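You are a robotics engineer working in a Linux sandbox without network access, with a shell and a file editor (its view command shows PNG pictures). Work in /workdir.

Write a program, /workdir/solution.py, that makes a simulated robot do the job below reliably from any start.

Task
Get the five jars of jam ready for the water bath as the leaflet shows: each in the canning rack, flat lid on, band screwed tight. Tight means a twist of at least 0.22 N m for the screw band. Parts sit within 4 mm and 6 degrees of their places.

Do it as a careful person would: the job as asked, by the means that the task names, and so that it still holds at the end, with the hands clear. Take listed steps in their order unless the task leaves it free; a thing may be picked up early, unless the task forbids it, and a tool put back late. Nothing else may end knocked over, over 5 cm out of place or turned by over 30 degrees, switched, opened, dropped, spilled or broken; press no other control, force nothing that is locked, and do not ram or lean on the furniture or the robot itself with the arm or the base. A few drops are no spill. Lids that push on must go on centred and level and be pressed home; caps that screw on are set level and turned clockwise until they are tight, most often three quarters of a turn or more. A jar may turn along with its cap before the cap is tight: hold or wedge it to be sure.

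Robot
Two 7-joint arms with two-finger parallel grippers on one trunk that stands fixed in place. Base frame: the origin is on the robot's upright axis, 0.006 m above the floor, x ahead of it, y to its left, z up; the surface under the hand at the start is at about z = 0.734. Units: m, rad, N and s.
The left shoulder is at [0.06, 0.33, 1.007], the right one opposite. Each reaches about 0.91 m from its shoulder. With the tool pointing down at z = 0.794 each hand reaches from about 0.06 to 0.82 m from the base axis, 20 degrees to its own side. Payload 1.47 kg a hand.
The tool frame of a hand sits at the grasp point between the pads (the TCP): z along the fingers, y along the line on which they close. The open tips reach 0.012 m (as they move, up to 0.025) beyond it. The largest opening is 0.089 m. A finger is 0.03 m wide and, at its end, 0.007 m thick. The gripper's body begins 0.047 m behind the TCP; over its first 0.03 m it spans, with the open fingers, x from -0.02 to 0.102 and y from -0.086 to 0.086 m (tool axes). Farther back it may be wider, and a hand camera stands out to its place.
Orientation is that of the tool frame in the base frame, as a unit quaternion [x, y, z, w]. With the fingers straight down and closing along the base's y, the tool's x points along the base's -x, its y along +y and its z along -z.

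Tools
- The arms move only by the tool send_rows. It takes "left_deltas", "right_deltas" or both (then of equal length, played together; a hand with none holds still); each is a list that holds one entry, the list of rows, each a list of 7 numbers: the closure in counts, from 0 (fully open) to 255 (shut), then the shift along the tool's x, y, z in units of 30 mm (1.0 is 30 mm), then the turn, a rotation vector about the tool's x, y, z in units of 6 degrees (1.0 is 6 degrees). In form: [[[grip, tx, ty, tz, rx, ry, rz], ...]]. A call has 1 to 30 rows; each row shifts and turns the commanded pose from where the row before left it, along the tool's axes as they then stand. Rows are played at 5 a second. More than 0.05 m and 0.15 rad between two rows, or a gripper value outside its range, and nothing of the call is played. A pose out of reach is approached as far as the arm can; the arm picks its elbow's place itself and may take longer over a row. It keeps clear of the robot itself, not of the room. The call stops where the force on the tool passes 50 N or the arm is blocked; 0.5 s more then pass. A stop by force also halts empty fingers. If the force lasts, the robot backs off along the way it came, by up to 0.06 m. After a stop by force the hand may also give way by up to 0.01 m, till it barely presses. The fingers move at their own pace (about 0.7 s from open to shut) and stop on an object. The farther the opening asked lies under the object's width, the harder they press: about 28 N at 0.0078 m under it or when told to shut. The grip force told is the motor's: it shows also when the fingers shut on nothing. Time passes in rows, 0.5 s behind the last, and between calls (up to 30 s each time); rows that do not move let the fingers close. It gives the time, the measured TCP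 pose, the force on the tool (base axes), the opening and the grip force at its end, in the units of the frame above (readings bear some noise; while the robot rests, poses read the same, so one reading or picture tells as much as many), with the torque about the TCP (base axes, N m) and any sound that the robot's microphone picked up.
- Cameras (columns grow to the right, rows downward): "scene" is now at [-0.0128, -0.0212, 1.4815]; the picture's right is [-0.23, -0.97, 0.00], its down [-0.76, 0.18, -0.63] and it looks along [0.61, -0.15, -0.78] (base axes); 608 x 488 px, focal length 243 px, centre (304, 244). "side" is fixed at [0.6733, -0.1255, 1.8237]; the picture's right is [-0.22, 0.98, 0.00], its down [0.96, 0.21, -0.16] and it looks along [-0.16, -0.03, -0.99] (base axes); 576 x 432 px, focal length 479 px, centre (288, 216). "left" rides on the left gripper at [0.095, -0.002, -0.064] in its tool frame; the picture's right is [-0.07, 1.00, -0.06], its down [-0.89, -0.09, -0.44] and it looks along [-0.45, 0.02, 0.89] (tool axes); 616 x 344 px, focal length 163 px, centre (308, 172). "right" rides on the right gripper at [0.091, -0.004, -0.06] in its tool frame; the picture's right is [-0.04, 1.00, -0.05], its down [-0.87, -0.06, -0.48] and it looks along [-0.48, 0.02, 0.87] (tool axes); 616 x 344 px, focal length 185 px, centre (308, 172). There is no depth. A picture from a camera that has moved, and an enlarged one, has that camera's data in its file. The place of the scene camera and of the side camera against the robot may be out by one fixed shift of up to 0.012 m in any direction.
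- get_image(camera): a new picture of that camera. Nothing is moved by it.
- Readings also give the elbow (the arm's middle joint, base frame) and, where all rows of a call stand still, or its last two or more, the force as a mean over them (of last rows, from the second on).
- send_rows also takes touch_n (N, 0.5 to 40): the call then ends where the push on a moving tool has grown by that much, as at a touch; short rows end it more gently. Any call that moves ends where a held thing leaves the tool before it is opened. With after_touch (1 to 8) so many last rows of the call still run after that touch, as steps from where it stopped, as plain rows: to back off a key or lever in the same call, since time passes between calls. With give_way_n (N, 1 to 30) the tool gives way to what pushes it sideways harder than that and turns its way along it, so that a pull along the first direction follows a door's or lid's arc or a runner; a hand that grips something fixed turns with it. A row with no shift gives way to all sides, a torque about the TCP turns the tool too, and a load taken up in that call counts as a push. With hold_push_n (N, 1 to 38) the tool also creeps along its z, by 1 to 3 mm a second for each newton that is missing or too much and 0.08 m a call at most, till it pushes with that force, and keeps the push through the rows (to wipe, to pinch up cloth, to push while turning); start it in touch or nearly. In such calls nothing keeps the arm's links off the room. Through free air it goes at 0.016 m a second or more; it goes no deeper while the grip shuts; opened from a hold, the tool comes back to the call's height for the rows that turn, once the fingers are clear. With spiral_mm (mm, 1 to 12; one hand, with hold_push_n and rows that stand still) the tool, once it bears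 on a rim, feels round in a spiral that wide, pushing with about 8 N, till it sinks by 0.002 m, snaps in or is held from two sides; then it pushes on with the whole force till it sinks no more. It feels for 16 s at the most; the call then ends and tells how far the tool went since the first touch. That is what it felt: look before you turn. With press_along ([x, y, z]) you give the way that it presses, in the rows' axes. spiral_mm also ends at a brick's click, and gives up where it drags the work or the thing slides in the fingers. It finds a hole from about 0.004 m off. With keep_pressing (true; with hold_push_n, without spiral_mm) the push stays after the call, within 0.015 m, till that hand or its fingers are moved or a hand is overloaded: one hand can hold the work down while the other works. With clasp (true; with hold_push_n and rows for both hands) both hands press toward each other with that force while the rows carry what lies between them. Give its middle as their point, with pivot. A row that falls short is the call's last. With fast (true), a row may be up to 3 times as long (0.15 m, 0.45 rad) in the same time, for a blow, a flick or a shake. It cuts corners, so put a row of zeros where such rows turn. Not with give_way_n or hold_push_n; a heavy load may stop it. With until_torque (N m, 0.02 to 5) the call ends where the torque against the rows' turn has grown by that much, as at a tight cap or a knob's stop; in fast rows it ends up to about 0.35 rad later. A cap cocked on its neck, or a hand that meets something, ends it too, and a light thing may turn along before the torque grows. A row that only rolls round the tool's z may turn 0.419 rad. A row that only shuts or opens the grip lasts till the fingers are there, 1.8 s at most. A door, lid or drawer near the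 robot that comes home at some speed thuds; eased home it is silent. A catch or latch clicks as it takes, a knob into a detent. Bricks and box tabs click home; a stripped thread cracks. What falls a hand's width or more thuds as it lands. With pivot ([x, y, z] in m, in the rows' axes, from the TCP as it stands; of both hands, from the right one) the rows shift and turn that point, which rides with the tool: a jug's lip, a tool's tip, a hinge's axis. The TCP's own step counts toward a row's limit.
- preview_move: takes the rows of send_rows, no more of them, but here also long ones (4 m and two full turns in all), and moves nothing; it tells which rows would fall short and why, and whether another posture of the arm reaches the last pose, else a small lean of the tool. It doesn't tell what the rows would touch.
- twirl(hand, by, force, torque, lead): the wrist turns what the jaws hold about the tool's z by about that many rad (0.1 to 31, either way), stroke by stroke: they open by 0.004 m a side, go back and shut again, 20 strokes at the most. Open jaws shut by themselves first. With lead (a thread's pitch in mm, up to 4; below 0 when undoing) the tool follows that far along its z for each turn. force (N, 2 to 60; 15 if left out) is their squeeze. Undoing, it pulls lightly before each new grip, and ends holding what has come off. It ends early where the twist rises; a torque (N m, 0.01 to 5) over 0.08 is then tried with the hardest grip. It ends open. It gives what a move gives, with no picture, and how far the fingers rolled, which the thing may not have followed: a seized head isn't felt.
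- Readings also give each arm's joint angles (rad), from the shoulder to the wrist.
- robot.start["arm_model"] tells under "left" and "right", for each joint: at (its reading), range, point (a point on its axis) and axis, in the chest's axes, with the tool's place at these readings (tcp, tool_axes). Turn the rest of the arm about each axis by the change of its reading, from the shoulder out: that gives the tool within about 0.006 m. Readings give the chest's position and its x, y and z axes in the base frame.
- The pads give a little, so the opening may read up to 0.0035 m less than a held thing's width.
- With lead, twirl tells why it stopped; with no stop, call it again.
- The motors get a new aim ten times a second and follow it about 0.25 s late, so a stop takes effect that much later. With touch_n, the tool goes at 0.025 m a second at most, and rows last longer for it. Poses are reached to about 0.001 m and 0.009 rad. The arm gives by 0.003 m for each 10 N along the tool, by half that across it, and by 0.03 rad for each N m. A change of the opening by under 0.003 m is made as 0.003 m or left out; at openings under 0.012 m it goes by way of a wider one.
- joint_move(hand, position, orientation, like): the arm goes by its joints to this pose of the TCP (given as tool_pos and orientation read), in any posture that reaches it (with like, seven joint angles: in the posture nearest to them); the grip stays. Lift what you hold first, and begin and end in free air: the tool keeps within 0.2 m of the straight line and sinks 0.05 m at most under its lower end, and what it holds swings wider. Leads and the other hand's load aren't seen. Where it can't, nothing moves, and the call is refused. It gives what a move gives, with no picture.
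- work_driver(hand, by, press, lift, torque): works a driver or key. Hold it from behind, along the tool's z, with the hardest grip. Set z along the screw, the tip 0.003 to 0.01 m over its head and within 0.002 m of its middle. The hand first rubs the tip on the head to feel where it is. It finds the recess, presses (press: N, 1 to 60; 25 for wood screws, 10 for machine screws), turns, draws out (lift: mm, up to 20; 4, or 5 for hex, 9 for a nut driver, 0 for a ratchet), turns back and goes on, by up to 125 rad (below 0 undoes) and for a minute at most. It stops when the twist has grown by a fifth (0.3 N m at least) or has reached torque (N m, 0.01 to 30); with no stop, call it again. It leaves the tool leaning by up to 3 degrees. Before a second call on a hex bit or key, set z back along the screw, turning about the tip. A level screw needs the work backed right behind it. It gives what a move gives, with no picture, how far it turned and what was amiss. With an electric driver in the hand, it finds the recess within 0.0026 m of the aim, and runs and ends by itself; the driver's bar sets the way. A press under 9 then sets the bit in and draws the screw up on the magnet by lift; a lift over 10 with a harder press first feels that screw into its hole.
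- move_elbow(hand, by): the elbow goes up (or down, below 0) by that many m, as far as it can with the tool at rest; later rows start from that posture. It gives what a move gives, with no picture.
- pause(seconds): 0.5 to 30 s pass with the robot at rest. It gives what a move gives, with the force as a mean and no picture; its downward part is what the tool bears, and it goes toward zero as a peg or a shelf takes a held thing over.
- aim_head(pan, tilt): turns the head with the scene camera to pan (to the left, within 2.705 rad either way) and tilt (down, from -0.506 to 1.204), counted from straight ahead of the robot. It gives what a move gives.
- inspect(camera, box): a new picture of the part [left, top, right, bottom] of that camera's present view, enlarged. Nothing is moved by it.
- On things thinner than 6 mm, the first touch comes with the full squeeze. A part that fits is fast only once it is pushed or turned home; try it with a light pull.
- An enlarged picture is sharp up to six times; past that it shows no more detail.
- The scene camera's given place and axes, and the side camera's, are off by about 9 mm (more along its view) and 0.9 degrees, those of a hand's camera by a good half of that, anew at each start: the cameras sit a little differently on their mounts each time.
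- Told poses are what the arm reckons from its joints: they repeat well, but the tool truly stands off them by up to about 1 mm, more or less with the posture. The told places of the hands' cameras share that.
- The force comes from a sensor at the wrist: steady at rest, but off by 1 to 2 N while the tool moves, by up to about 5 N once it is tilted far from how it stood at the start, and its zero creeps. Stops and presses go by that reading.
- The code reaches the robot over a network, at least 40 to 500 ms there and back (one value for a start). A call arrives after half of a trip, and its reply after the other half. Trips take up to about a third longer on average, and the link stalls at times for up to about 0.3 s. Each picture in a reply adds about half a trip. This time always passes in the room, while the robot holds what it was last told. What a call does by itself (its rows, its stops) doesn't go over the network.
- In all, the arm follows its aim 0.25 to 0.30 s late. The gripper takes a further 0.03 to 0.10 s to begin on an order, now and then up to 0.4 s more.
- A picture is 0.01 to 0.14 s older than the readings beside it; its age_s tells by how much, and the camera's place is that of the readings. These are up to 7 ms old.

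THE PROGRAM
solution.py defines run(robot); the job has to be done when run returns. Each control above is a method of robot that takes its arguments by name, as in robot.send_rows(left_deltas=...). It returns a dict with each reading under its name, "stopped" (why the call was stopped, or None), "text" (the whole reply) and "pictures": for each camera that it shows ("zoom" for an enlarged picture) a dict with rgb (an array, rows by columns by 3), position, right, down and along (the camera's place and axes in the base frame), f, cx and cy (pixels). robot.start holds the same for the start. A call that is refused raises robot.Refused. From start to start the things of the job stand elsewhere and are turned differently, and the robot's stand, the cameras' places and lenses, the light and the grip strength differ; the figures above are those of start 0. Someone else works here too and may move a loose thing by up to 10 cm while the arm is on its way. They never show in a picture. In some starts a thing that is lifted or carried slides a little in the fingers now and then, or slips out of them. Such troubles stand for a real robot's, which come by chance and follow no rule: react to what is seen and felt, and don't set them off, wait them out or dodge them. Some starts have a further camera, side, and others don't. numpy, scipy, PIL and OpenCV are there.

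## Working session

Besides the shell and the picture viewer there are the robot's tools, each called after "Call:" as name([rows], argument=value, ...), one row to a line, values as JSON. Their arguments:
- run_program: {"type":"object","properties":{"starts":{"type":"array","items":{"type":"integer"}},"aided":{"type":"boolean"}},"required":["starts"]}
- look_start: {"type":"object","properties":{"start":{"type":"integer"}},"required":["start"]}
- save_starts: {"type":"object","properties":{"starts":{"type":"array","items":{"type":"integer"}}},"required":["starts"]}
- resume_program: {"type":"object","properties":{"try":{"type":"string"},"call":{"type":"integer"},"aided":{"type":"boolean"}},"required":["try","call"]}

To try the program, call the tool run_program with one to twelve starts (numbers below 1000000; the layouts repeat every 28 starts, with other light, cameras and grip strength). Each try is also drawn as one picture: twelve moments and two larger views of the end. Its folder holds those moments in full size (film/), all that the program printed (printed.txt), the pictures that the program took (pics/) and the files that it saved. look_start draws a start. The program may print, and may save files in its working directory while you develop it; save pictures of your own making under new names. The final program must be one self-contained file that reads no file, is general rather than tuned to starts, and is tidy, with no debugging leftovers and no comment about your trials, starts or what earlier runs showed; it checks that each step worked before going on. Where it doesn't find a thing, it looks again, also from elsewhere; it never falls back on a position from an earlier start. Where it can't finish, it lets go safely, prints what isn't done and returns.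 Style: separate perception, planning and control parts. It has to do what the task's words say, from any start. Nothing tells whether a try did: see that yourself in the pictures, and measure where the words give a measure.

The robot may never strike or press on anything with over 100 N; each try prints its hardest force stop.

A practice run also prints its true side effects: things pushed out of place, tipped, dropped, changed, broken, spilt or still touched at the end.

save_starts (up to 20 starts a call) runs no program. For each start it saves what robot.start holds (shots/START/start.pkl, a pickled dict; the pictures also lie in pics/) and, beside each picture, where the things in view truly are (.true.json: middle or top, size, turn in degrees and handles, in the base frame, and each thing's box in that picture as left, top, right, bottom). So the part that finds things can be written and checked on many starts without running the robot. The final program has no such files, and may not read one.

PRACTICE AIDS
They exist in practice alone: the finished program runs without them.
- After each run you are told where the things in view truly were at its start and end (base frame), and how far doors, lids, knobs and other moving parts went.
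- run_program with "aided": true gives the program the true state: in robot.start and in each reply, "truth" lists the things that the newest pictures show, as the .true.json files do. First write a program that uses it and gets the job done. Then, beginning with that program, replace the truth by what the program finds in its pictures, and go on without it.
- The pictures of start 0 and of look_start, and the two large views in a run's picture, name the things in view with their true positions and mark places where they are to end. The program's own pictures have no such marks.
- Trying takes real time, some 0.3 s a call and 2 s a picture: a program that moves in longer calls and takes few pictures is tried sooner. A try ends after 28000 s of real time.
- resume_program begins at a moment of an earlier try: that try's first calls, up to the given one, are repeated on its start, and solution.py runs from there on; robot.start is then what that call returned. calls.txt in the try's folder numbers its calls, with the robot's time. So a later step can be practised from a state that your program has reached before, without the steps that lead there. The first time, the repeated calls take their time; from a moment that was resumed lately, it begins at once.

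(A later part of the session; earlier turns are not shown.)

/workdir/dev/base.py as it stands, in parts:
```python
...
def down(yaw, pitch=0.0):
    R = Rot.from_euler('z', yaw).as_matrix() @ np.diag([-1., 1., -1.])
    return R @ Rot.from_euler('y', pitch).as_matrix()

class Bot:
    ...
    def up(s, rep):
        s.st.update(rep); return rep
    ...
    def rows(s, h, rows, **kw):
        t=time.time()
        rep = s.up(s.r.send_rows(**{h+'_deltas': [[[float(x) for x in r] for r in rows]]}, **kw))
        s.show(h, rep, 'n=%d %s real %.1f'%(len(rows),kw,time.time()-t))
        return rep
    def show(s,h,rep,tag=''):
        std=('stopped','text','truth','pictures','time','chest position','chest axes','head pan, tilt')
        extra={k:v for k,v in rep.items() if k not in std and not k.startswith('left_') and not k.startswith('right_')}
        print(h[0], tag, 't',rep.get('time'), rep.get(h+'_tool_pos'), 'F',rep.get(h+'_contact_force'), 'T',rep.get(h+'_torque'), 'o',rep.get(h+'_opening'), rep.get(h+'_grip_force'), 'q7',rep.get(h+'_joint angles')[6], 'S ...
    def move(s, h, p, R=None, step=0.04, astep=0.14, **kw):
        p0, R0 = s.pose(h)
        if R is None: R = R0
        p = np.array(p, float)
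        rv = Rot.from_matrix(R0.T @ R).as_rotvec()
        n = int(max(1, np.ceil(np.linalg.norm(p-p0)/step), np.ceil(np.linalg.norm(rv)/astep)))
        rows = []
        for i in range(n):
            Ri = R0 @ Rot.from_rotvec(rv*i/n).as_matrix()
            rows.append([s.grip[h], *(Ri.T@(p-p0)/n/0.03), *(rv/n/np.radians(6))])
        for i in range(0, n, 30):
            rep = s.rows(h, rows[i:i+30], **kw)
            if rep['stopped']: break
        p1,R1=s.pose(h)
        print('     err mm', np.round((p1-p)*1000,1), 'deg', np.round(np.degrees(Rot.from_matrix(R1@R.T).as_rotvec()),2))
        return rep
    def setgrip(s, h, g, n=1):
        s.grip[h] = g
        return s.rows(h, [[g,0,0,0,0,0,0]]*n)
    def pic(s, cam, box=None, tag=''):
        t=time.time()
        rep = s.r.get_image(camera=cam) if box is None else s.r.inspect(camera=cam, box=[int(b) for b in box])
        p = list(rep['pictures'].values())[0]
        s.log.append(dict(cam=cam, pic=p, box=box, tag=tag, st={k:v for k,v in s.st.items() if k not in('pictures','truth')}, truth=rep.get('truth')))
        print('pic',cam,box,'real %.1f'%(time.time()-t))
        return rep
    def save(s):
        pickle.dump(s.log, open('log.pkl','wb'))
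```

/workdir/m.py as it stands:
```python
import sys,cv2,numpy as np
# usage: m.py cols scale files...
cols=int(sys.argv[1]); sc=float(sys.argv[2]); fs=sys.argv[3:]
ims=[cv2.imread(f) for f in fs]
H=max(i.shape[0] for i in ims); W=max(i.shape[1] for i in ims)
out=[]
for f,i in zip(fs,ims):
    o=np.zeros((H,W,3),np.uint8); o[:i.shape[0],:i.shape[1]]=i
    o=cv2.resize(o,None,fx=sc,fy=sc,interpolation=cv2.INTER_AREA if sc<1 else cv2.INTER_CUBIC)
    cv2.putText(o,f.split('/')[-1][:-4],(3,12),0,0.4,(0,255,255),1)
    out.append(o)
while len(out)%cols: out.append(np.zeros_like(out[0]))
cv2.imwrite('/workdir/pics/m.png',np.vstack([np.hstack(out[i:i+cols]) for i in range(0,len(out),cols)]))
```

View /workdir/pics/m.png

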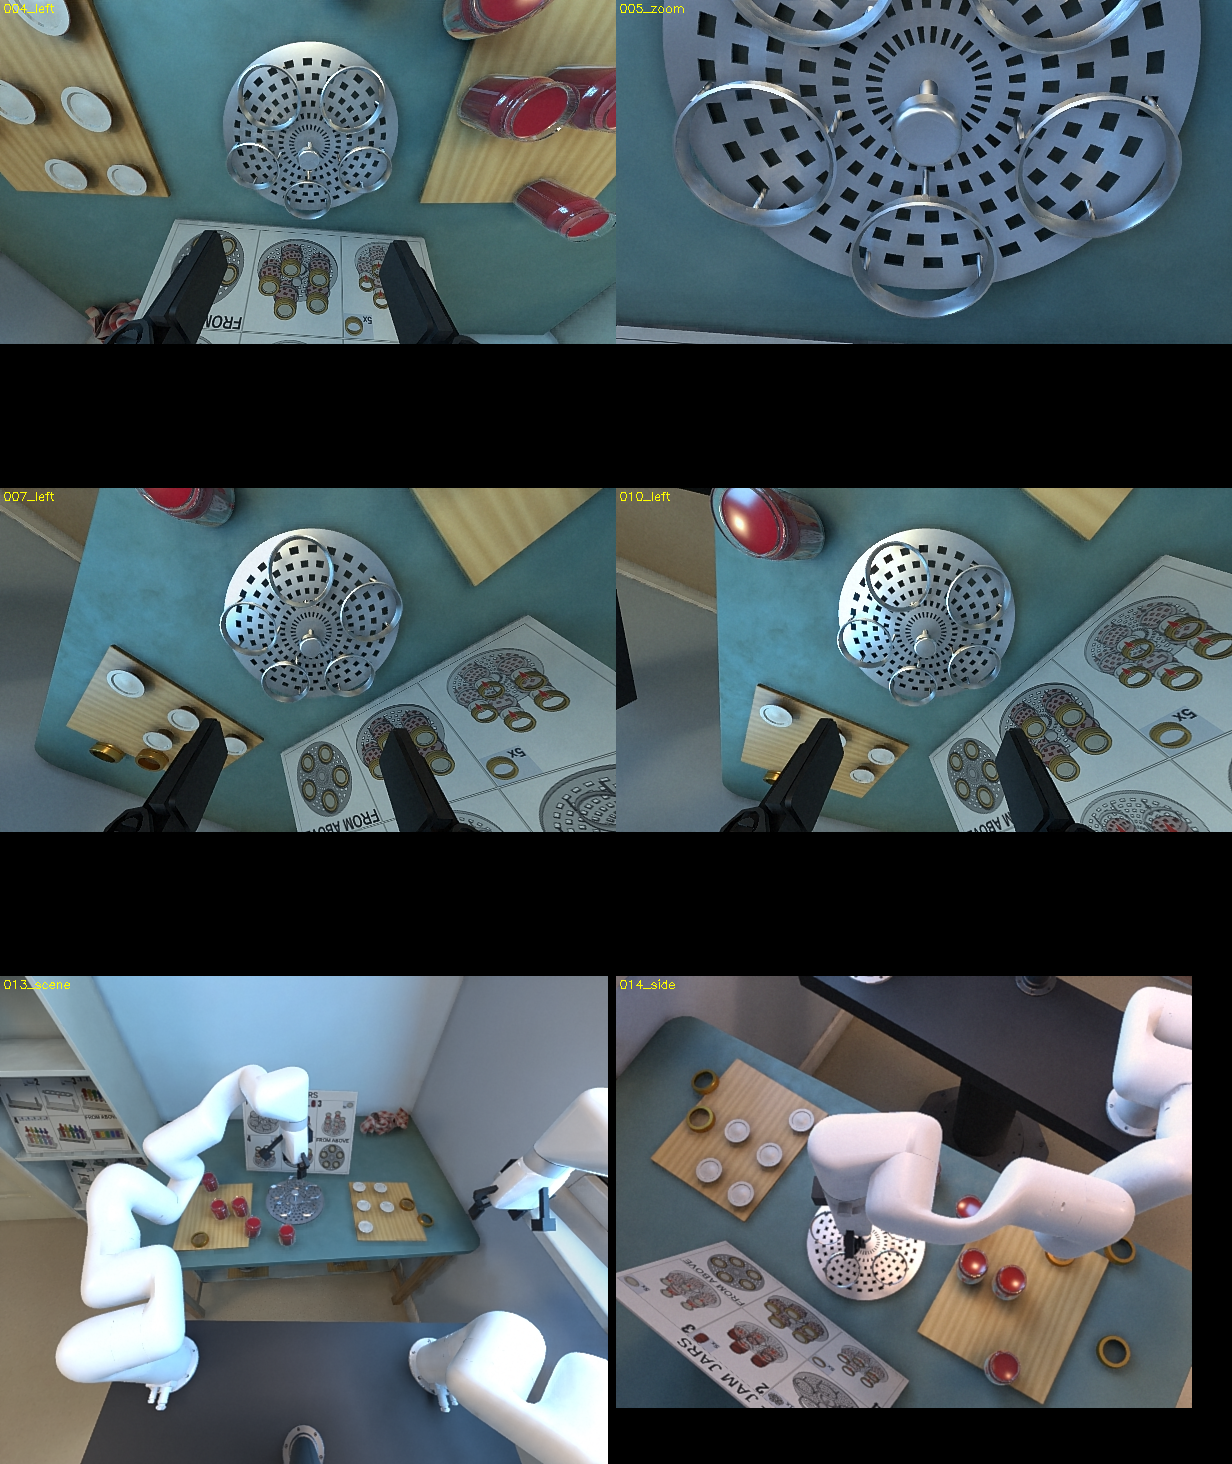

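```bash
cd /workdir && cat >> dev/base.py <<'EOF'

def near(T, name, p):
    ts=[t for t in T if name in t['name']]
    return min(ts, key=lambda t: np.linalg.norm(np.array(t['centre'][:2])-np.array(p[:2])))
def brief(t):
    return {k:v for k,v in t.items() if k not in('size','box')}
EOF
cat > dev/e2.py <<'EOF'

def run(robot):
    b = Bot(robot)
    T = robot.start['truth']
    rack = near(T,'rack',[0,0])
    c = np.array(rack['centre']); z0=rack['foot_top_z'][0]
    a = np.radians(rack['yaw']+90+216)
    ring = c[:2]+0.0688*np.array([np.cos(a),np.sin(a)])
    jar = near(T,'jar',[0.42,0.06]); p=np.array(jar['centre']); top=jar['foot_top_z'][1]
    BOX=[208,150,408,262]
    b.move('left',[p[0],p[1],top+0.06],down(0.3))
    b.pic('left'); b.pic('left',[208,120,408,232])
    b.move('left',[p[0],p[1],top-0.008],step=0.02)
    b.setgrip('left',255,2)
    b.pic('left')
    b.move('left',[p[0],p[1],top+0.06],step=0.02)
    r=b.pic('left',[183,160,433,300]); print(brief(near(r['truth'],'jar',p)))
    b.move('left',[*ring,top+0.06],step=0.03)
    b.move('left',[*ring,top+0.035],step=0.03)
    b.pic('left'); b.pic('scene',[255,190,335,260])
    r=b.move('left',[*ring,top-0.012],step=0.004,touch_n=5); print(r['text'])
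    r=b.pic('scene',[255,190,335,260]); print(brief(near(r['truth'],'jar',ring)))
    b.setgrip('left',50,2)
    b.move('left',[*ring,top+0.06],step=0.03)
    r=b.pic('left',[208,120,408,232]); print(brief(near(r['truth'],'jar',ring)))
    b.move('left',[0.45,0.3,0.95])
    jar=near(r['truth'],'jar',ring); J=np.array(jar['centre']); jt=jar['foot_top_z'][1]
    lid=near(T,'lid',[0.466,-0.207]); p=np.array(lid['centre'])
    b.grip['right']=50
    b.move('right',p+[0,0,0.07],down(0))
    b.pic('right',[208,120,408,232])
    b.move('right',p+[0,0,0.016],step=0.02)
    b.setgrip('right',255,2)
    b.pic('right',BOX); b.pic('scene',[330,220,400,280])
    b.move('right',[p[0],p[1],jt+0.05],step=0.03)
    r=b.pic('right',BOX); print(brief(near(r['truth'],'lid',p)))
    b.move('right',[J[0],J[1],jt+0.05],step=0.03)
    b.move('right',[J[0],J[1],jt+0.025],step=0.02)
    b.pic('right',BOX)
    b.move('right',[J[0],J[1],jt+0.008],step=0.002,touch_n=2)
    r=b.pic('right',BOX); print(brief(near(r['truth'],'lid',J)))
    b.setgrip('right',60,2)
    b.move('right',[J[0],J[1],jt+0.06],step=0.03)
    r=b.pic('right',[208,120,408,232]); print(brief(near(r['truth'],'lid',J)),brief(near(r['truth'],'jar',J)))
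    band=near(T,'band',[0.574,-0.378]); p=np.array(band['centre'])
    b.grip['right']=30
    b.move('right',p+[0,0,0.1])
    b.pic('right',[208,120,408,232])
    b.move('right',p+[0,0,0.018],step=0.02)
    b.setgrip('right',255,2)
    b.pic('right',BOX); b.pic('scene',[370,200,440,260])
    b.move('right',[p[0],p[1],jt+0.06],step=0.03)
    r=b.pic('right',BOX); print(brief(near(r['truth'],'band',p)))
    b.move('right',[J[0],J[1],jt+0.06],step=0.03)
    b.move('right',[J[0],J[1],jt+0.035],step=0.02)
    r=b.pic('right',BOX); print(brief(near(r['truth'],'band',J)))
    b.save()
EOF
cat dev/base.py dev/e2.py > solution.py
```

```text
(no output)
```

Call:
run_program(starts=[1], aided=true)

```text
start 1: the program ran to its end; ended at 53 s after 45 calls; force stops 0; side effects: the hand isn't clear of can lid4; picture: runs/006_start1/film.png
truly, at the start (base frame, m): canning rack middle [0.592, 0.036, 0.772], turned -89.0 degrees; canning jar middle [0.646, 0.357, 0.786], turned 42.0 degrees; flat lid middle [0.652, -0.208, 0.767], turned 78.0 degrees; canning jar middle [0.529, 0.224, 0.786], turned -161.0 degrees; flat lid middle [0.649, -0.289, 0.767], turned -99.0 degrees; canning jar middle [0.517, 0.293, 0.786], turned 138.0 degrees; flat lid middle [0.559, -0.213, 0.767], turned -62.0 degrees; canning jar middle [0.422, 0.058, 0.778], turned -65.0 degrees; flat lid middle [0.555, -0.297, 0.767], turned -76.0 degrees; canning jar middle [0.448, 0.172, 0.783], turned -130.0 degrees; flat lid middle [0.466, -0.207, 0.767], turned -125.0 degrees; screw band middle [0.513, 0.505, 0.753], turned -97.0 degrees; screw band middle [0.411, 0.343, 0.761], turned -126.0 degrees; screw band middle [0.346, 0.431, 0.757], turned 16.0 degrees; screw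 band middle [0.505, -0.427, 0.758], turned 38.0 degrees; screw band middle [0.574, -0.378, 0.761], turned 62.0 degrees
truly, at the end (base frame, m): canning rack middle [0.592, 0.037, 0.772], turned -89.0 degrees; canning jar middle [0.646, 0.357, 0.786], turned 42.0 degrees; flat lid middle [0.653, -0.212, 0.767], turned 78.0 degrees; canning jar middle [0.529, 0.224, 0.786], turned -161.0 degrees; flat lid middle [0.65, -0.293, 0.767], turned -99.0 degrees; canning jar middle [0.517, 0.293, 0.786], turned 138.0 degrees; flat lid middle [0.561, -0.217, 0.767], turned -62.0 degrees; canning jar middle [0.537, -0.005, 0.785], turned -64.0 degrees; flat lid middle [0.556, -0.301, 0.767], turned -76.0 degrees; canning jar middle [0.448, 0.172, 0.783], turned -130.0 degrees; flat lid middle [0.537, -0.005, 0.816], turned -123.0 degrees; screw band middle [0.513, 0.505, 0.753], turned -97.0 degrees; screw band middle [0.411, 0.343, 0.761], turned -126.0 degrees; screw band middle [0.346, 0.431, 0.757], turned 16.0 degrees; screw band middle [0.506, -0.431, 0.758], turned 37.0 degrees; screw band middle [0.602, -0.368, 0.761], turned 62.0 degrees
l's z of": [6.283, -0.349]}
r n=2 {} real 0.6 t 37.5 [0.537, -0.0052, 0.8768] F [0.2, -0.1, 0.6] T [0.01, 0.04, 0.0] o 0.0677 0.0 q7 -2.733  {"right joints allow a turn about the tool's z of": [6.283, -0.349]}
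     err mm [ 0.  -0.2 -0.2] deg [0. 0. 0.]
pic right [208, 120, 408, 232] real 0.5
{'name': 'flat lid', 'centre': [0.537, -0.005, 0.816], 'yaw': -123.0, 'tilt': 0, 'foot_top_z': [0.814, 0.818]} {'name': 'canning jar', 'centre': [0.537, -0.005, 0.785], 'yaw': -64.0, 'tilt': 0, 'foot_top_z': [0.753, 0.817]}
r n=10 {} real 1.9 t 41.4 [0.5745, -0.3769, 0.86] F [-0.1, -0.1, 0.4] T [0.01, -0.01, 0.0] o 0.0788 0.0 q7 -3.054  {"right joints allow a turn about the tool's z of": [6.283, 0.0]}
     err mm [ 0.5  1.1 -1. ] deg [0. 0. 0.]
pic right [208, 120, 408, 232] real 0.5
r n=5 {} real 1.6 t 43.4 [0.5751, -0.3765, 0.7824] F [-1.1, 1.5, 5.6] T [0.22, -0.06, 0.05] o 0.0796 2.7 q7 -2.976  {"right joints allow a turn about the tool's z of": [6.283, -0.524]}
     err mm [1.1 1.5 3.4] deg [ 0.23 -0.34  0.23]
r n=2 {} real 2.9 t 45.4 [0.58, -0.3742, 0.7921] F [0.0, 4.3, 21.0] T [0.13, 0.02, 0.0] o 0.0 21.9 q7 -2.976  {"right joints allow a turn about the tool's z of": [6.283, -0.524]}
pic right [208, 150, 408, 262] real 0.6
pic scene [370, 200, 440, 260] real 0.8
r n=3 {} real 1.3 t 47.1 [0.5702, -0.3807, 0.8437] F [-0.2, 0.2, 0.3] T [-0.02, -0.03, -0.01] o 0.0 22.5 q7 -3.051 STOP:stopped in row 3 (right hand): the held thing left the tool; the commanded pose is now the measured one {"right joints allow a turn about the tool's z of": [6.283, -0.524], 'stopped in row 3 (right hand)': 'the held thing left the tool; the commanded pose is now the measured one'}
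     err mm [ -3.8  -2.7 -33.3] deg [-0.    0.92 -0.34]
pic right [208, 150, 408, 262] real 0.6
{'name': 'screw band', 'centre': [0.602, -0.368, 0.761], 'yaw': 62.0, 'tilt': 0, 'foot_top_z': [0.753, 0.768]}
r n=13 {} real 2.6 t 51.6 [0.5364, -0.0062, 0.8776] F [-0.4, 0.3, 0.0] T [-0.04, -0.06, -0.01] o 0.0 22.2 q7 -2.29  {"right joints allow a turn about the tool's z of": [5.76, -1.047]}
     err mm [-0.6 -1.2  0.6] deg [-0.    0.11 -0.  ]
r n=2 {} real 0.7 t 52.8 [0.5364, -0.0052, 0.8521] F [-0.1, 0.3, 0.3] T [-0.03, -0.02, 0.0] o 0.0 22.8 q7 -2.269  {"right joints allow a turn about the tool's z of": [5.76, -1.047]}
     err mm [-0.6 -0.2  0.1] deg [0. 0. 0.]
pic right [208, 150, 408, 262] real 0.5
{'name': 'screw band', 'centre': [0.602, -0.368, 0.761], 'yaw': 62.0, 'tilt': 0, 'foot_top_z': [0.753, 0.768]}
```

```bash
cd /workdir && sed -e 's/{"[a-z]* joints allow[^]]*]}*//' runs/006_start1/printed.txt | grep -v '^pic\|^left_\|^right_\|^chest' | head -56; cd runs/006_start1/pics; ls *.png | tr '\n' ' '; python3 /workdir/m.py 3 0.8 $(ls 0*.png | tail -n +5 | head -15)
```

```text
l n=7 {} real 1.2 t 2.1 [0.4229, 0.0577, 0.8701] F [0.3, 0.0, 0.3] T [0.0, 0.03, 0.01] o 0.0889 0.0 q7 -2.274  
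     err mm [ 0.9 -0.3  0.1] deg [ 0.02 -0.11  0.06]
l n=4 {} real 1.0 t 4.4 [0.4216, 0.0583, 0.8011] F [0.1, 0.2, 0.3] T [-0.03, 0.02, 0.01] o 0.0889 0.1 q7 -2.435  
     err mm [-0.4  0.3 -0.9] deg [-0.02  0.11  0.  ]
l n=2 {} real 1.7 t 6.5 [0.4218, 0.0588, 0.8014] F [-0.3, -0.2, 0.2] T [0.03, -0.06, -0.01] o 0.0536 27.8 q7 -2.435  
l n=4 {} real 1.7 t 8.4 [0.422, 0.0579, 0.8703] F [0.1, -0.2, -1.8] T [0.02, 0.01, -0.01] o 0.0536 27.7 q7 -2.274  
     err mm [ 0.  -0.1  0.3] deg [0.11 0.02 0.  ]
{'name': 'canning jar', 'centre': [0.422, 0.058, 0.847], 'yaw': -65.0, 'tilt': 0, 'foot_top_z': [0.815, 0.879]}
l n=5 {} real 1.8 t 10.4 [0.5371, -0.0063, 0.8694] F [0.3, -0.1, -1.4] T [-0.01, 0.04, 0.0] o 0.0536 27.7 q7 -2.487  
     err mm [ 0.  -0.9 -0.6] deg [-0.11 -0.02 -0.  ]
l n=1 {} real 0.9 t 11.4 [0.5371, -0.0047, 0.8454] F [0.2, 0.0, -1.7] T [0.0, 0.03, -0.01] o 0.0536 27.6 q7 -2.513  
     err mm [0.  0.7 0.4] deg [0. 0. 0.]
l n=12 {'touch_n': 5} real 3.5 t 15.2 [0.5368, -0.0054, 0.808] F [-0.3, -0.5, -1.8] T [0.02, 0.02, 0.0] o 0.0536 27.8 q7 -2.529 STOP:stopped in row 12 (left hand): the force on the tool changed by as much as was asked; the commanded pose now lies on the row's line, as far along as the tool got , 'stopped in row 12 (left hand)': "the force on the tool changed by as much as was asked; the commanded pose now lies on the row's line, as far along as the tool got"}
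     err mm [-0.3  0.  10. ] deg [0.11 0.02 0.  ]
time: 15.2
left joints allow a turn about the tool's z of: [1.396, -5.934]
head pan, tilt: [0.012, 0.946]
stopped in row 12 (left hand): the force on the tool changed by as much as was asked; the commanded pose now lies on the row's line, as far along as the tool got
{'name': 'canning jar', 'centre': [0.537, -0.005, 0.785], 'yaw': -64.0, 'tilt': 0, 'foot_top_z': [0.753, 0.817]}
l n=2 {} real 1.3 t 16.8 [0.5369, -0.0048, 0.8079] F [-0.4, 0.0, 0.3] T [0.0, -0.06, -0.01] o 0.0713 0.0 q7 -2.531  
l n=3 {} real 1.0 t 18.2 [0.5366, -0.0051, 0.8704] F [0.0, -0.2, 0.4] T [0.02, 0.0, -0.01] o 0.0713 0.0 q7 -2.477  
     err mm [-0.5  0.3  0.4] deg [0. 0. 0.]
{'name': 'canning jar', 'centre': [0.537, -0.005, 0.785], 'yaw': -64.0, 'tilt': 0, 'foot_top_z': [0.753, 0.817]}
l n=9 {} real 1.8 t 21.9 [0.4515, 0.2983, 0.9503] F [0.0, -0.1, 0.1] T [0.01, 0.01, -0.01] o 0.0713 0.1 q7 -2.475  
     err mm [ 1.5 -1.7  0.3] deg [0. 0. 0.]
r n=6 {} real 1.2 t 23.9 [0.4664, -0.2074, 0.837] F [-0.4, 0.0, -0.2] T [0.01, -0.06, 0.0] o 0.072 0.0 q7 -2.922  
     err mm [ 0.4 -0.4  0. ] deg [-0.11  0.23  0.  ]
r n=3 {} real 0.8 t 25.6 [0.4665, -0.2058, 0.7835] F [0.0, 0.2, 0.3] T [-0.01, -0.01, 0.0] o 0.072 0.1 q7 -3.074  
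     err mm [0.5 1.2 0.5] deg [ 0.11 -0.23  0.  ]
r n=2 {} real 1.7 t 27.1 [0.4661, -0.2055, 0.7835] F [0.2, -0.1, 0.3] T [0.01, 0.02, 0.0] o 0.0479 27.1 q7 -3.07  
r n=3 {} real 1.8 t 29.1 [0.4658, -0.2075, 0.8666] F [0.1, 0.2, -0.3] T [-0.02, 0.02, -0.01] o 0.0479 27.6 q7 -2.841  
     err mm [-0.2 -0.5 -0.4] deg [0. 0. 0.]
{'name': 'flat lid', 'centre': [0.466, -0.208, 0.85], 'yaw': -124.0, 'tilt': 0, 'foot_top_z': [0.848, 0.852]}
r n=8 {} real 2.8 t 31.8 [0.5383, -0.005, 0.8666] F [-0.3, 0.0, 0.3] T [0.01, -0.05, -0.02] o 0.0479 27.7 q7 -2.749  
     err mm [ 1.3  0.  -0.4] deg [-0.11  0.   -0.11]
r n=2 {} real 1.4 t 33.0 [0.5359, -0.005, 0.8423] F [0.2, 0.0, 0.4] T [0.0, 0.03, -0.01] o 0.0479 27.7 q7 -2.758  
     err mm [-1.1  0.   0.3] deg [0.11 0.   0.11]
r n=9 {'touch_n': 2} real 1.9 t 34.7 [0.536, -0.0051, 0.8392] F [0.2, 0.0, 0.4] T [0.0, -0.01, 0.0] o 0.0479 27.6 q7 -2.759 STOP:stopped in row 3 (right hand): the force on the tool changed by as much as was asked; the commanded pose now lies on the row's line, as far along as the tool got , 'stopped in row 3 (right hand)': "the force on the tool changed by as much as was asked; the commanded pose now lies on the row's line, as far along as the tool got"}
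     err mm [-1.  -0.1 14.2] deg [0. 0. 0.]
{'name': 'flat lid', 'centre': [0.536, -0.005, 0.823], 'yaw': -124.0, 'tilt': 0, 'foot_top_z': [0.82, 0.825]}
r n=2 {} real 1.2 t 36.4 [0.5359, -0.0051, 0.8392] F [-0.1, 0.1, 0.0] T [-0.01, 0.0, 0.0] o 0.0677 0.0 q7 -2.759  
r n=2 {} real 0.6 t 37.5 [0.537, -0.0052, 0.8768] F [0.2, -0.1, 0.6] T [0.01, 0.04, 0.0] o 0.0677 0.0 q7 -2.733  
     err mm [ 0.  -0.2 -0.2] deg [0. 0. 0.]
{'name': 'flat lid', 'centre': [0.537, -0.005, 0.816], 'yaw': -123.0, 'tilt': 0, 'foot_top_z': [0.814, 0.818]} {'name': 'canning jar', 'centre': [0.537, -0.005, 0.785], 'yaw': -64.0, 'tilt': 0, 'foot_top_z': [0.753, 0.817]}
r n=10 {} real 1.9 t 41.4 [0.5745, -0.3769, 0.86] F [-0.1, -0.1, 0.4] T [0.01, -0.01, 0.0] o 0.0788 0.0 q7 -3.054  
     err mm [ 0.5  1.1 -1. ] deg [0. 0. 0.]
r n=5 {} real 1.6 t 43.4 [0.5751, -0.3765, 0.7824] F [-1.1, 1.5, 5.6] T [0.22, -0.06, 0.05] o 0.0796 2.7 q7 -2.976  
     err mm [1.1 1.5 3.4] deg [ 0.23 -0.34  0.23]
r n=2 {} real 2.9 t 45.4 [0.58, -0.3742, 0.7921] F [0.0, 4.3, 21.0] T [0.13, 0.02, 0.0] o 0.0 21.9 q7 -2.976  
r n=3 {} real 1.3 t 47.1 [0.5702, -0.3807, 0.8437] F [-0.2, 0.2, 0.3] T [-0.02, -0.03, -0.01] o 0.0 22.5 q7 -3.051 STOP:stopped in row 3 (right hand): the held thing left the tool; the commanded pose is now the measured one , 'stopped in row 3 (right hand)': 'the held thing left the tool; the commanded pose is now the measured one'}
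     err mm [ -3.8  -2.7 -33.3] deg [-0.    0.92 -0.34]
{'name': 'screw band', 'centre': [0.602, -0.368, 0.761], 'yaw': 62.0, 'tilt': 0, 'foot_top_z': [0.753, 0.768]}
r n=13 {} real 2.6 t 51.6 [0.5364, -0.0062, 0.8776] F [-0.4, 0.3, 0.0] T [-0.04, -0.06, -0.01] o 0.0 22.2 q7 -2.29  
     err mm [-0.6 -1.2  0.6] deg [-0.    0.11 -0.  ]
r n=2 {} real 0.7 t 52.8 [0.5364, -0.0052, 0.8521] F [-0.1, 0.3, 0.3] T [-0.03, -0.02, 0.0] o 0.0 22.8 q7 -2.269  
     err mm [-0.6 -0.2  0.1] deg [0. 0. 0.]
000_left.png 000_right.png 000_scene.png 000_side.png 002_left.png 003_zoom.png 007_left.png 009_zoom.png 012_left.png 014_zoom.png 016_zoom.png 020_zoom.png 024_zoom.png 028_zoom.png 029_zoom.png 031_zoom.png 035_zoom.png 037_zoom.png 040_zoom.png 043_zoom.png 046_zoom.png 047_zoom.png 050_zoom.png 054_zoom.png 
```

View /workdir/pics/m.png

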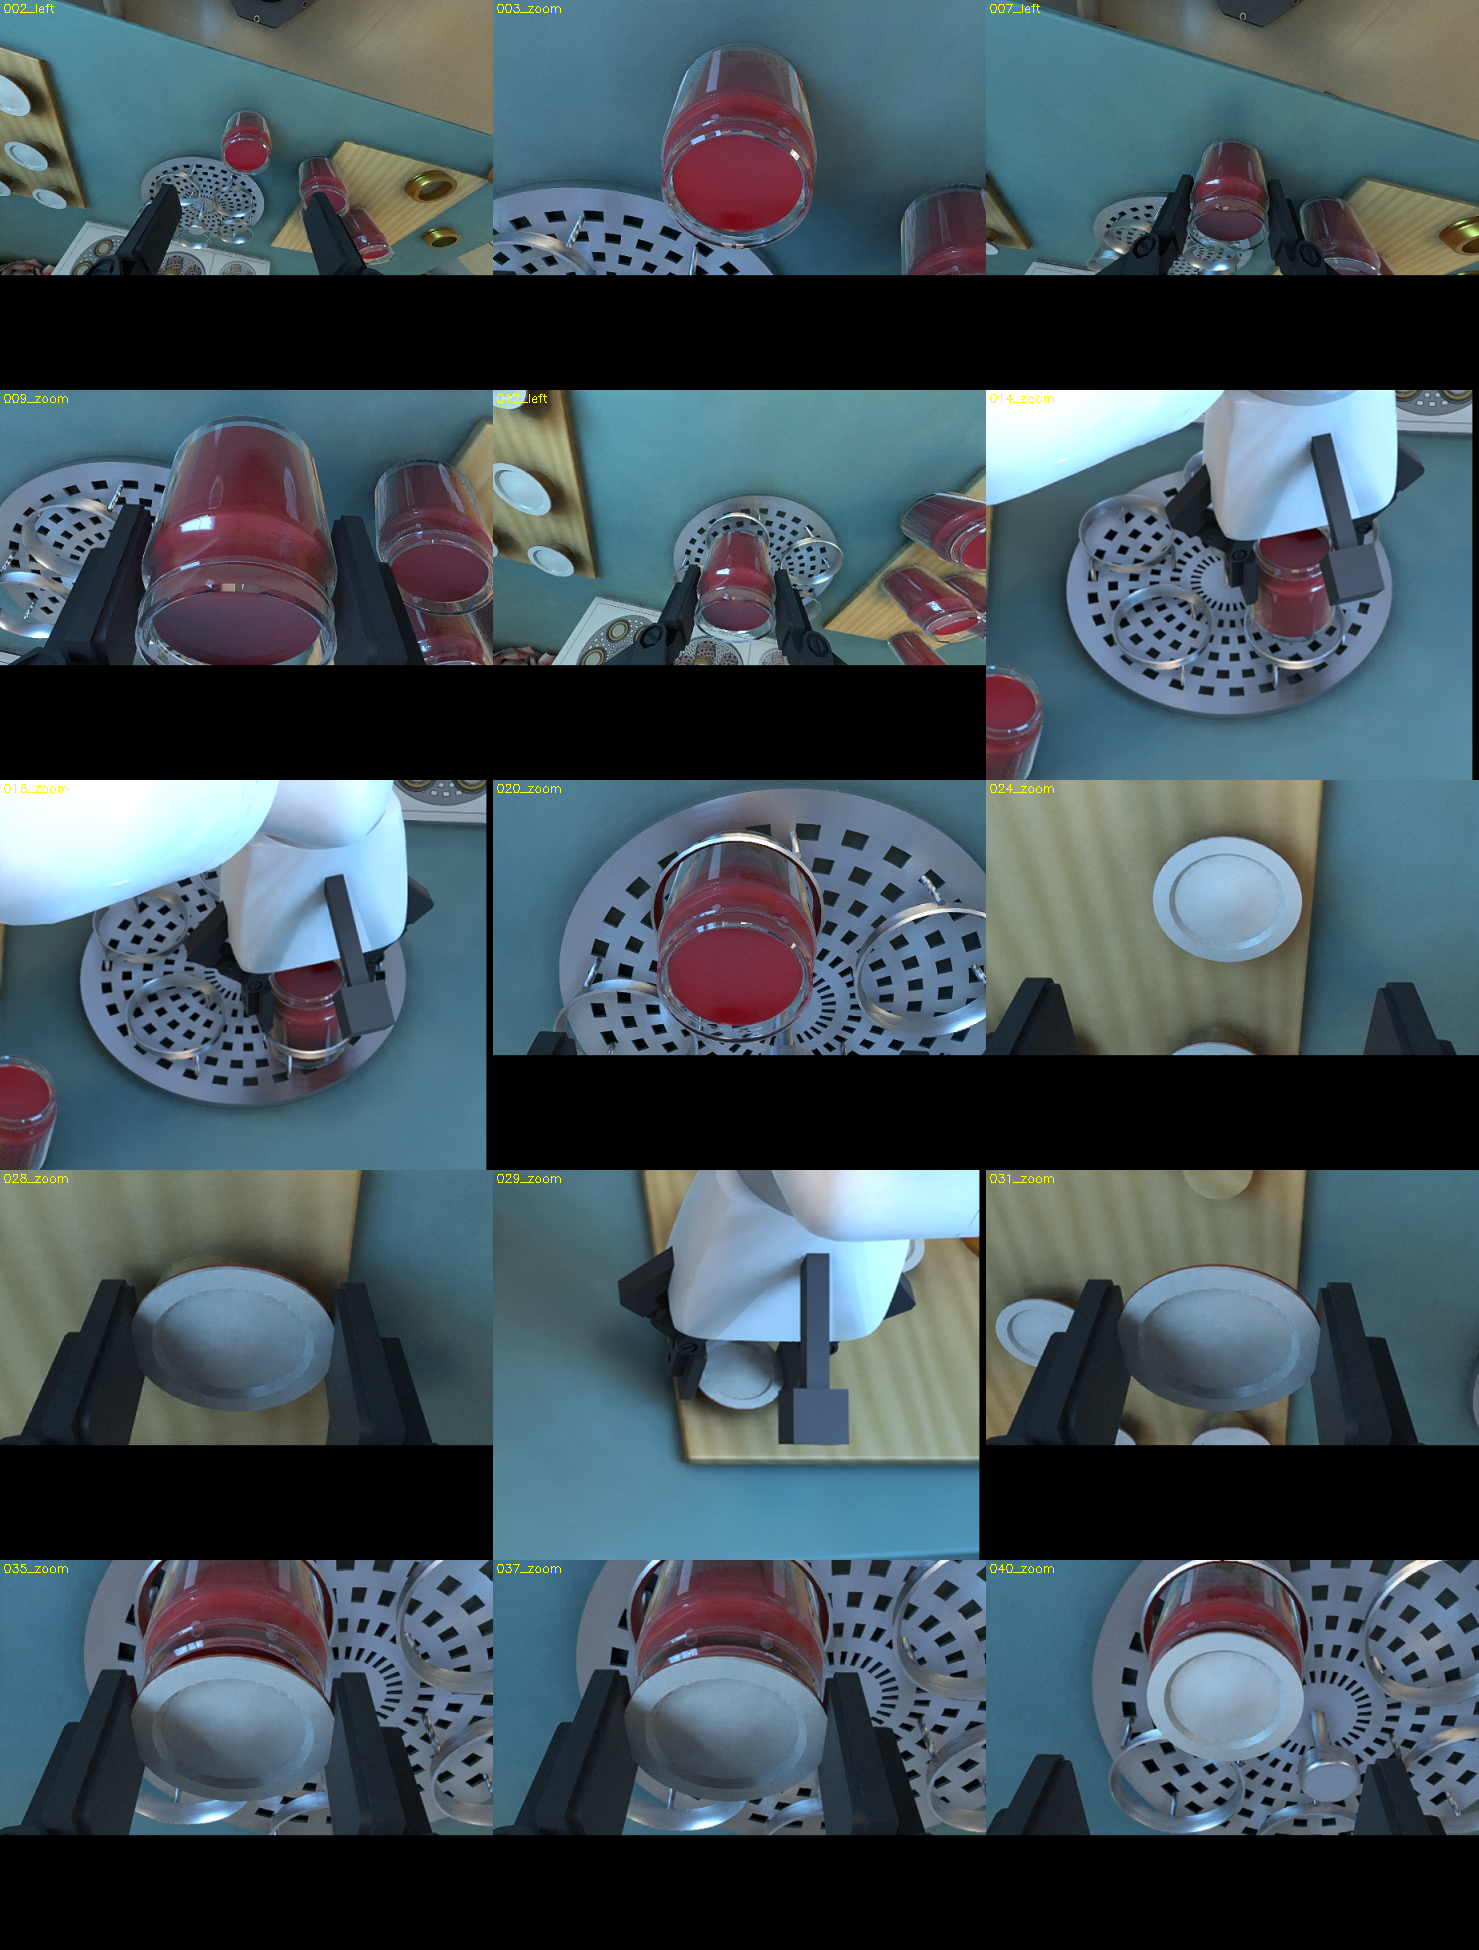

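```bash
cd /workdir/runs/006_start1/pics; python3 /workdir/m.py 2 0.8 043_zoom.png 046_zoom.png 047_zoom.png 050_zoom.png; cd ..; python3 -c "
import pickle
L=pickle.load(open('log.pkl','rb'))
for l in L:
    print(l['st']['time'],l['cam'],[t['centre'] for t in l['truth'] if 'band' in t['name'] and t['centre'][1]<0])
"; cat calls.txt | tr '\n' ';'
```

```text
2.1 left [[0.505, -0.427, 0.758], [0.574, -0.378, 0.761]]
2.1 left [[0.505, -0.427, 0.758], [0.574, -0.378, 0.761]]
6.5 left [[0.505, -0.427, 0.758], [0.574, -0.378, 0.761]]
8.4 left [[0.505, -0.427, 0.758], [0.574, -0.378, 0.761]]
11.4 left [[0.505, -0.427, 0.758], [0.574, -0.378, 0.761]]
11.4 scene [[0.505, -0.427, 0.758], [0.574, -0.378, 0.761]]
15.2 scene [[0.505, -0.427, 0.758], [0.574, -0.378, 0.761]]
18.2 left [[0.505, -0.427, 0.758], [0.574, -0.378, 0.761]]
23.9 right [[0.505, -0.427, 0.758], [0.574, -0.378, 0.761]]
27.1 right [[0.505, -0.427, 0.758], [0.574, -0.378, 0.761]]
27.1 scene [[0.505, -0.427, 0.758], [0.574, -0.378, 0.761]]
29.1 right [[0.505, -0.427, 0.758], [0.574, -0.378, 0.761]]
33.0 right [[0.505, -0.427, 0.758], [0.574, -0.378, 0.761]]
34.7 right [[0.505, -0.427, 0.758], [0.574, -0.378, 0.761]]
37.5 right [[0.505, -0.427, 0.758], [0.574, -0.378, 0.761]]
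41.4 right [[0.505, -0.427, 0.758], [0.574, -0.378, 0.761]]
45.4 right [[0.506, -0.431, 0.758], [0.602, -0.368, 0.761]]
45.4 scene [[0.506, -0.431, 0.758], [0.602, -0.368, 0.761]]
47.1 right [[0.506, -0.431, 0.758], [0.602, -0.368, 0.761]]
52.8 right [[0.506, -0.431, 0.758], [0.602, -0.368, 0.761]]
1 2.1 s send_rows;2 2.3 s get_image;3 2.6 s inspect;4 4.4 s send_rows;5 6.5 s send_rows;6 6.7 s get_image;7 8.4 s send_rows;8 8.6 s inspect;9 10.4 s send_rows;10 11.4 s send_rows;11 11.6 s get_image;12 12.0 s inspect;13 15.2 s send_rows;14 15.4 s inspect;15 16.8 s send_rows;16 18.2 s send_rows;17 18.4 s inspect;18 21.9 s send_rows;19 23.9 s send_rows;20 24.1 s inspect;21 25.6 s send_rows;22 27.1 s send_rows;23 27.3 s inspect;24 27.6 s inspect;25 29.1 s send_rows;26 29.4 s inspect;27 31.8 s send_rows;28 33.0 s send_rows;29 33.2 s inspect;30 34.7 s send_rows;31 34.9 s inspect;32 36.4 s send_rows;33 37.5 s send_rows;34 37.7 s inspect;35 41.4 s send_rows;36 41.6 s inspect;37 43.4 s send_rows;38 45.4 s send_rows;39 45.6 s inspect;40 45.9 s inspect;41 47.1 s send_rows;42 47.3 s inspect;43 51.6 s send_rows;44 52.8 s send_rows;45 52.9 s inspect;
```

View /workdir/pics/m.png

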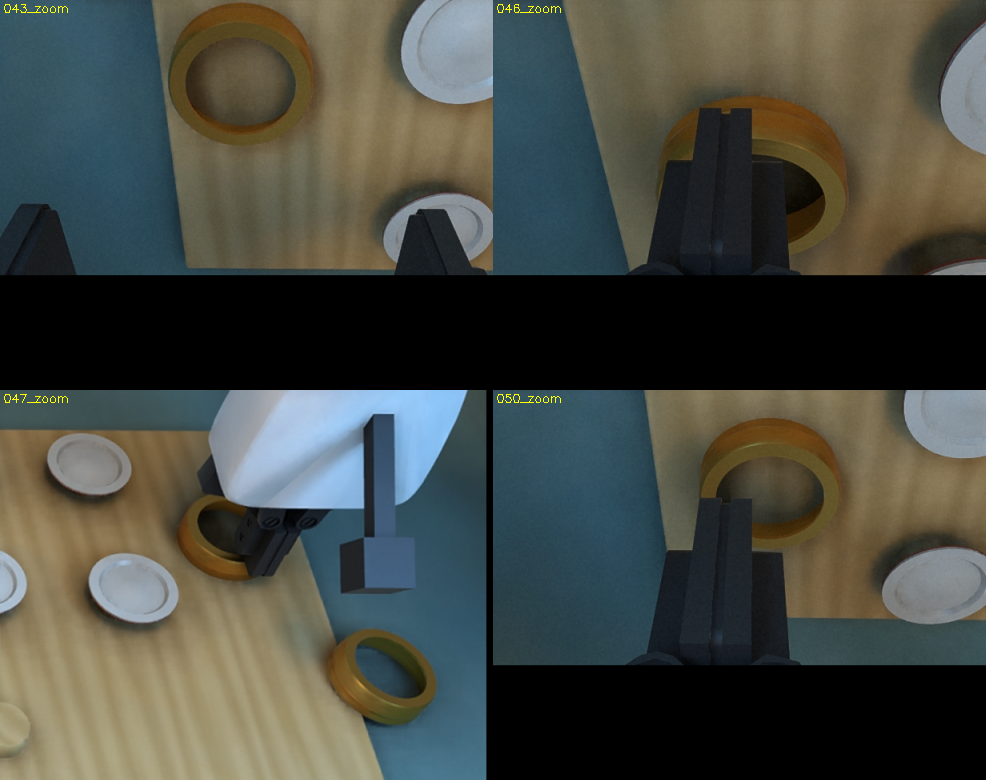

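```bash
cd /workdir && python3 - <<'EOF'
s=open('dev/base.py').read()
s=s.replace("and not k.startswith('right_')}","and not k.startswith('right_') and 'joints allow' not in k and not k.startswith('stopped in')}")
s=s.replace("        print('pic',cam,box,'real %.1f'%(time.time()-t))\n","")
s=s.replace("        print('     err mm'","        if 0: print('     err mm'")
s=s.replace("'STOP:'+rep['stopped']","'STOP:'+rep['stopped'].split('; the comm')[0]")
open('dev/base.py','w').write(s)
EOF
cat > dev/e3.py <<'EOF'

def run(robot):
    b = Bot(robot)
    b.up(robot.pause(seconds=0.5))
    BOX=[208,150,408,262]
    T = b.pic('scene')['truth']
    jar=near(T,'jar',[0.537,-0.005]); J=np.array(jar['centre']); jt=jar['foot_top_z'][1]
    def rep():
        r=b.pic('right',BOX)
        print('   ',[(n,t['centre'],t['yaw'],t['tilt']) for n in ('band','lid','jar','rack') for t in [near(r['truth'],n,J)]])
    band=near(T,'band',[0.574,-0.378]); p=np.array(band['centre'])
    b.move('right',[J[0],J[1],jt+0.08])
    b.grip['right']=30
    b.move('right',p+[0,0,0.1],down(-0.8))
    b.move('right',p+[0,0,0.04],step=0.02)
    b.pic('right',[208,120,408,232])
    b.move('right',p+[0,0,0.017],step=0.005,touch_n=3)
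    b.setgrip('right',255,2)
    b.pic('right',BOX)
    b.move('right',[p[0],p[1],jt+0.06],step=0.03)
    r=b.pic('right',BOX); print(brief(near(r['truth'],'band',p)))
    b.move('right',[J[0],J[1],jt+0.06],down(0),step=0.03)
    b.move('right',[J[0],J[1],jt+0.035],step=0.01)
    rep()
    b.move('right',[J[0],J[1],jt+0.005],step=0.002,touch_n=4)
    rep()
    for i in range(14):
        r=b.rows('right',[[255,0,0,0,0,0,1.0]]*4,hold_push_n=5,until_torque=0.3)
        rep()
    print(r['text'])
    b.save()
EOF
cat dev/base.py dev/e3.py > solution.py
```

```text
(no output)
```

Call:
resume_program(try="006_start1", call=44, aided=true)

```text
start 1: the program ran to its end; ended at 103 s after 44 calls; force stops 0; side effects: can band4 is still touched; picture: runs/007_start1/film.png
truly, at the start (base frame, m): canning rack middle [0.592, 0.036, 0.772], turned -89.0 degrees; canning jar middle [0.646, 0.357, 0.786], turned 42.0 degrees; flat lid middle [0.652, -0.208, 0.767], turned 78.0 degrees; canning jar middle [0.529, 0.224, 0.786], turned -161.0 degrees; flat lid middle [0.649, -0.289, 0.767], turned -99.0 degrees; canning jar middle [0.517, 0.293, 0.786], turned 138.0 degrees; flat lid middle [0.559, -0.213, 0.767], turned -62.0 degrees; canning jar middle [0.422, 0.058, 0.778], turned -65.0 degrees; flat lid middle [0.555, -0.297, 0.767], turned -76.0 degrees; canning jar middle [0.448, 0.172, 0.783], turned -130.0 degrees; flat lid middle [0.466, -0.207, 0.767], turned -125.0 degrees; screw band middle [0.513, 0.505, 0.753], turned -97.0 degrees; screw band middle [0.411, 0.343, 0.761], turned -126.0 degrees; screw band middle [0.346, 0.431, 0.757], turned 16.0 degrees; screw band middle [0.505, -0.427, 0.758], turned 38.0 degrees; screw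 band middle [0.574, -0.378, 0.761], turned 62.0 degrees
truly, at the end (base frame, m): canning rack middle [0.592, 0.037, 0.772], turned -89.0 degrees; canning jar middle [0.646, 0.357, 0.786], turned 42.0 degrees; flat lid middle [0.653, -0.212, 0.767], turned 78.0 degrees; canning jar middle [0.529, 0.224, 0.786], turned -161.0 degrees; flat lid middle [0.65, -0.293, 0.767], turned -99.0 degrees; canning jar middle [0.517, 0.293, 0.786], turned 138.0 degrees; flat lid middle [0.561, -0.217, 0.767], turned -62.0 degrees; canning jar middle [0.537, -0.005, 0.785], turned -76.0 degrees; flat lid middle [0.556, -0.301, 0.767], turned -76.0 degrees; canning jar middle [0.448, 0.172, 0.783], turned -130.0 degrees; flat lid middle [0.537, -0.005, 0.816], turned -136.0 degrees; screw band middle [0.513, 0.505, 0.753], turned -97.0 degrees; screw band middle [0.411, 0.343, 0.761], turned -126.0 degrees; screw band middle [0.346, 0.431, 0.757], turned 16.0 degrees; screw band middle [0.506, -0.431, 0.758], turned 37.0 degrees; screw band middle [0.537, -0.005, 0.815], turned 126.0 degrees
n': 5, 'until_torque': 0.3} real 3.1 t 94.8 [0.5374, -0.0043, 0.8307] F [-2.9, -1.1, 4.9] T [0.01, 0.03, 0.01] o 0.0544 26.4 q7 1.602  
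    [('band', [0.537, -0.004, 0.816], -138.0, 0), ('lid', [0.537, -0.005, 0.817], -135.0, 0), ('jar', [0.537, -0.004, 0.785], -74.0, 0), ('rack', [0.592, 0.037, 0.772], -89.0, 0)]
r n=4 {'hold_push_n': 5, 'until_torque': 0.3} real 2.6 t 96.7 [0.5374, -0.0043, 0.8304] F [-5.0, -2.4, 5.8] T [-0.07, 0.05, 0.01] o 0.0544 26.6 q7 1.99  
    [('band', [0.537, -0.004, 0.816], -162.0, 0), ('lid', [0.537, -0.005, 0.816], -135.0, 0), ('jar', [0.537, -0.004, 0.785], -75.0, 0), ('rack', [0.592, 0.037, 0.772], -89.0, 0)]
r n=4 {'hold_push_n': 5, 'until_torque': 0.3} real 2.6 t 98.5 [0.5371, -0.0042, 0.8301] F [-3.1, -1.8, 5.4] T [-0.09, 0.04, 0.01] o 0.0544 26.4 q7 2.381  
    [('band', [0.537, -0.004, 0.815], 174.0, 0), ('lid', [0.536, -0.005, 0.816], -135.0, 0), ('jar', [0.537, -0.004, 0.785], -75.0, 0), ('rack', [0.592, 0.037, 0.772], -89.0, 0)]
r n=4 {'hold_push_n': 5, 'until_torque': 0.3} real 2.6 t 100.4 [0.5373, -0.0042, 0.8299] F [-2.0, -1.3, 3.8] T [-0.06, -0.01, 0.01] o 0.0544 26.0 q7 2.768  
    [('band', [0.537, -0.004, 0.815], 150.0, 0), ('lid', [0.537, -0.005, 0.816], -136.0, 0), ('jar', [0.537, -0.004, 0.785], -75.0, 0), ('rack', [0.592, 0.037, 0.772], -89.0, 0)]
r n=4 {'hold_push_n': 5, 'until_torque': 0.3} real 2.9 t 102.4 [0.5373, -0.0043, 0.8296] F [-2.0, -1.2, 3.6] T [-0.03, 0.01, 0.01] o 0.0544 26.6 q7 3.081  
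    [('band', [0.537, -0.005, 0.815], 126.0, 0), ('lid', [0.537, -0.005, 0.816], -136.0, 0), ('jar', [0.537, -0.005, 0.785], -76.0, 0), ('rack', [0.592, 0.037, 0.772], -89.0, 0)]
time: 102.4
left_tool_pos: [0.4514, 0.2982, 0.9504]
left_orientation: [-0.15, 0.989, -0.001, 0.0]
left_contact_force: [-0.3, -0.4, 0.0]
left_torque: [0.05, -0.04, 0.01]
left_opening: 0.0713
left_grip_force: 0.0
left_joint angles: [1.063, -0.394, -0.901, 2.328, -0.344, 1.091, -2.475]
left_elbow: [0.0559, 0.422, 1.29]
right_tool_pos: [0.5373, -0.0043, 0.8296]
right_orientation: [-0.209, 0.978, -0.002, 0.001]
right_contact_force: [-2.0, -1.2, 3.6]
right_torque: [-0.03, 0.01, 0.01]
right_opening: 0.0544
right_grip_force: 26.6
right_joint angles: [1.073, 0.586, -0.559, 1.742, 0.374, 0.92, 3.081]
right_elbow: [0.1799, -0.1681, 1.226]
right joints allow a turn about the tool's z of: [0.349, -6.283]
chest position: [-0.0001, -0.0001, 1.007]
chest axes: [[1.0, 0.0, 0.0001], [0.0, 1.0, 0.0], [-0.0001, 0.0, 1.0]]
head pan, tilt: [0.012, 0.946]
```

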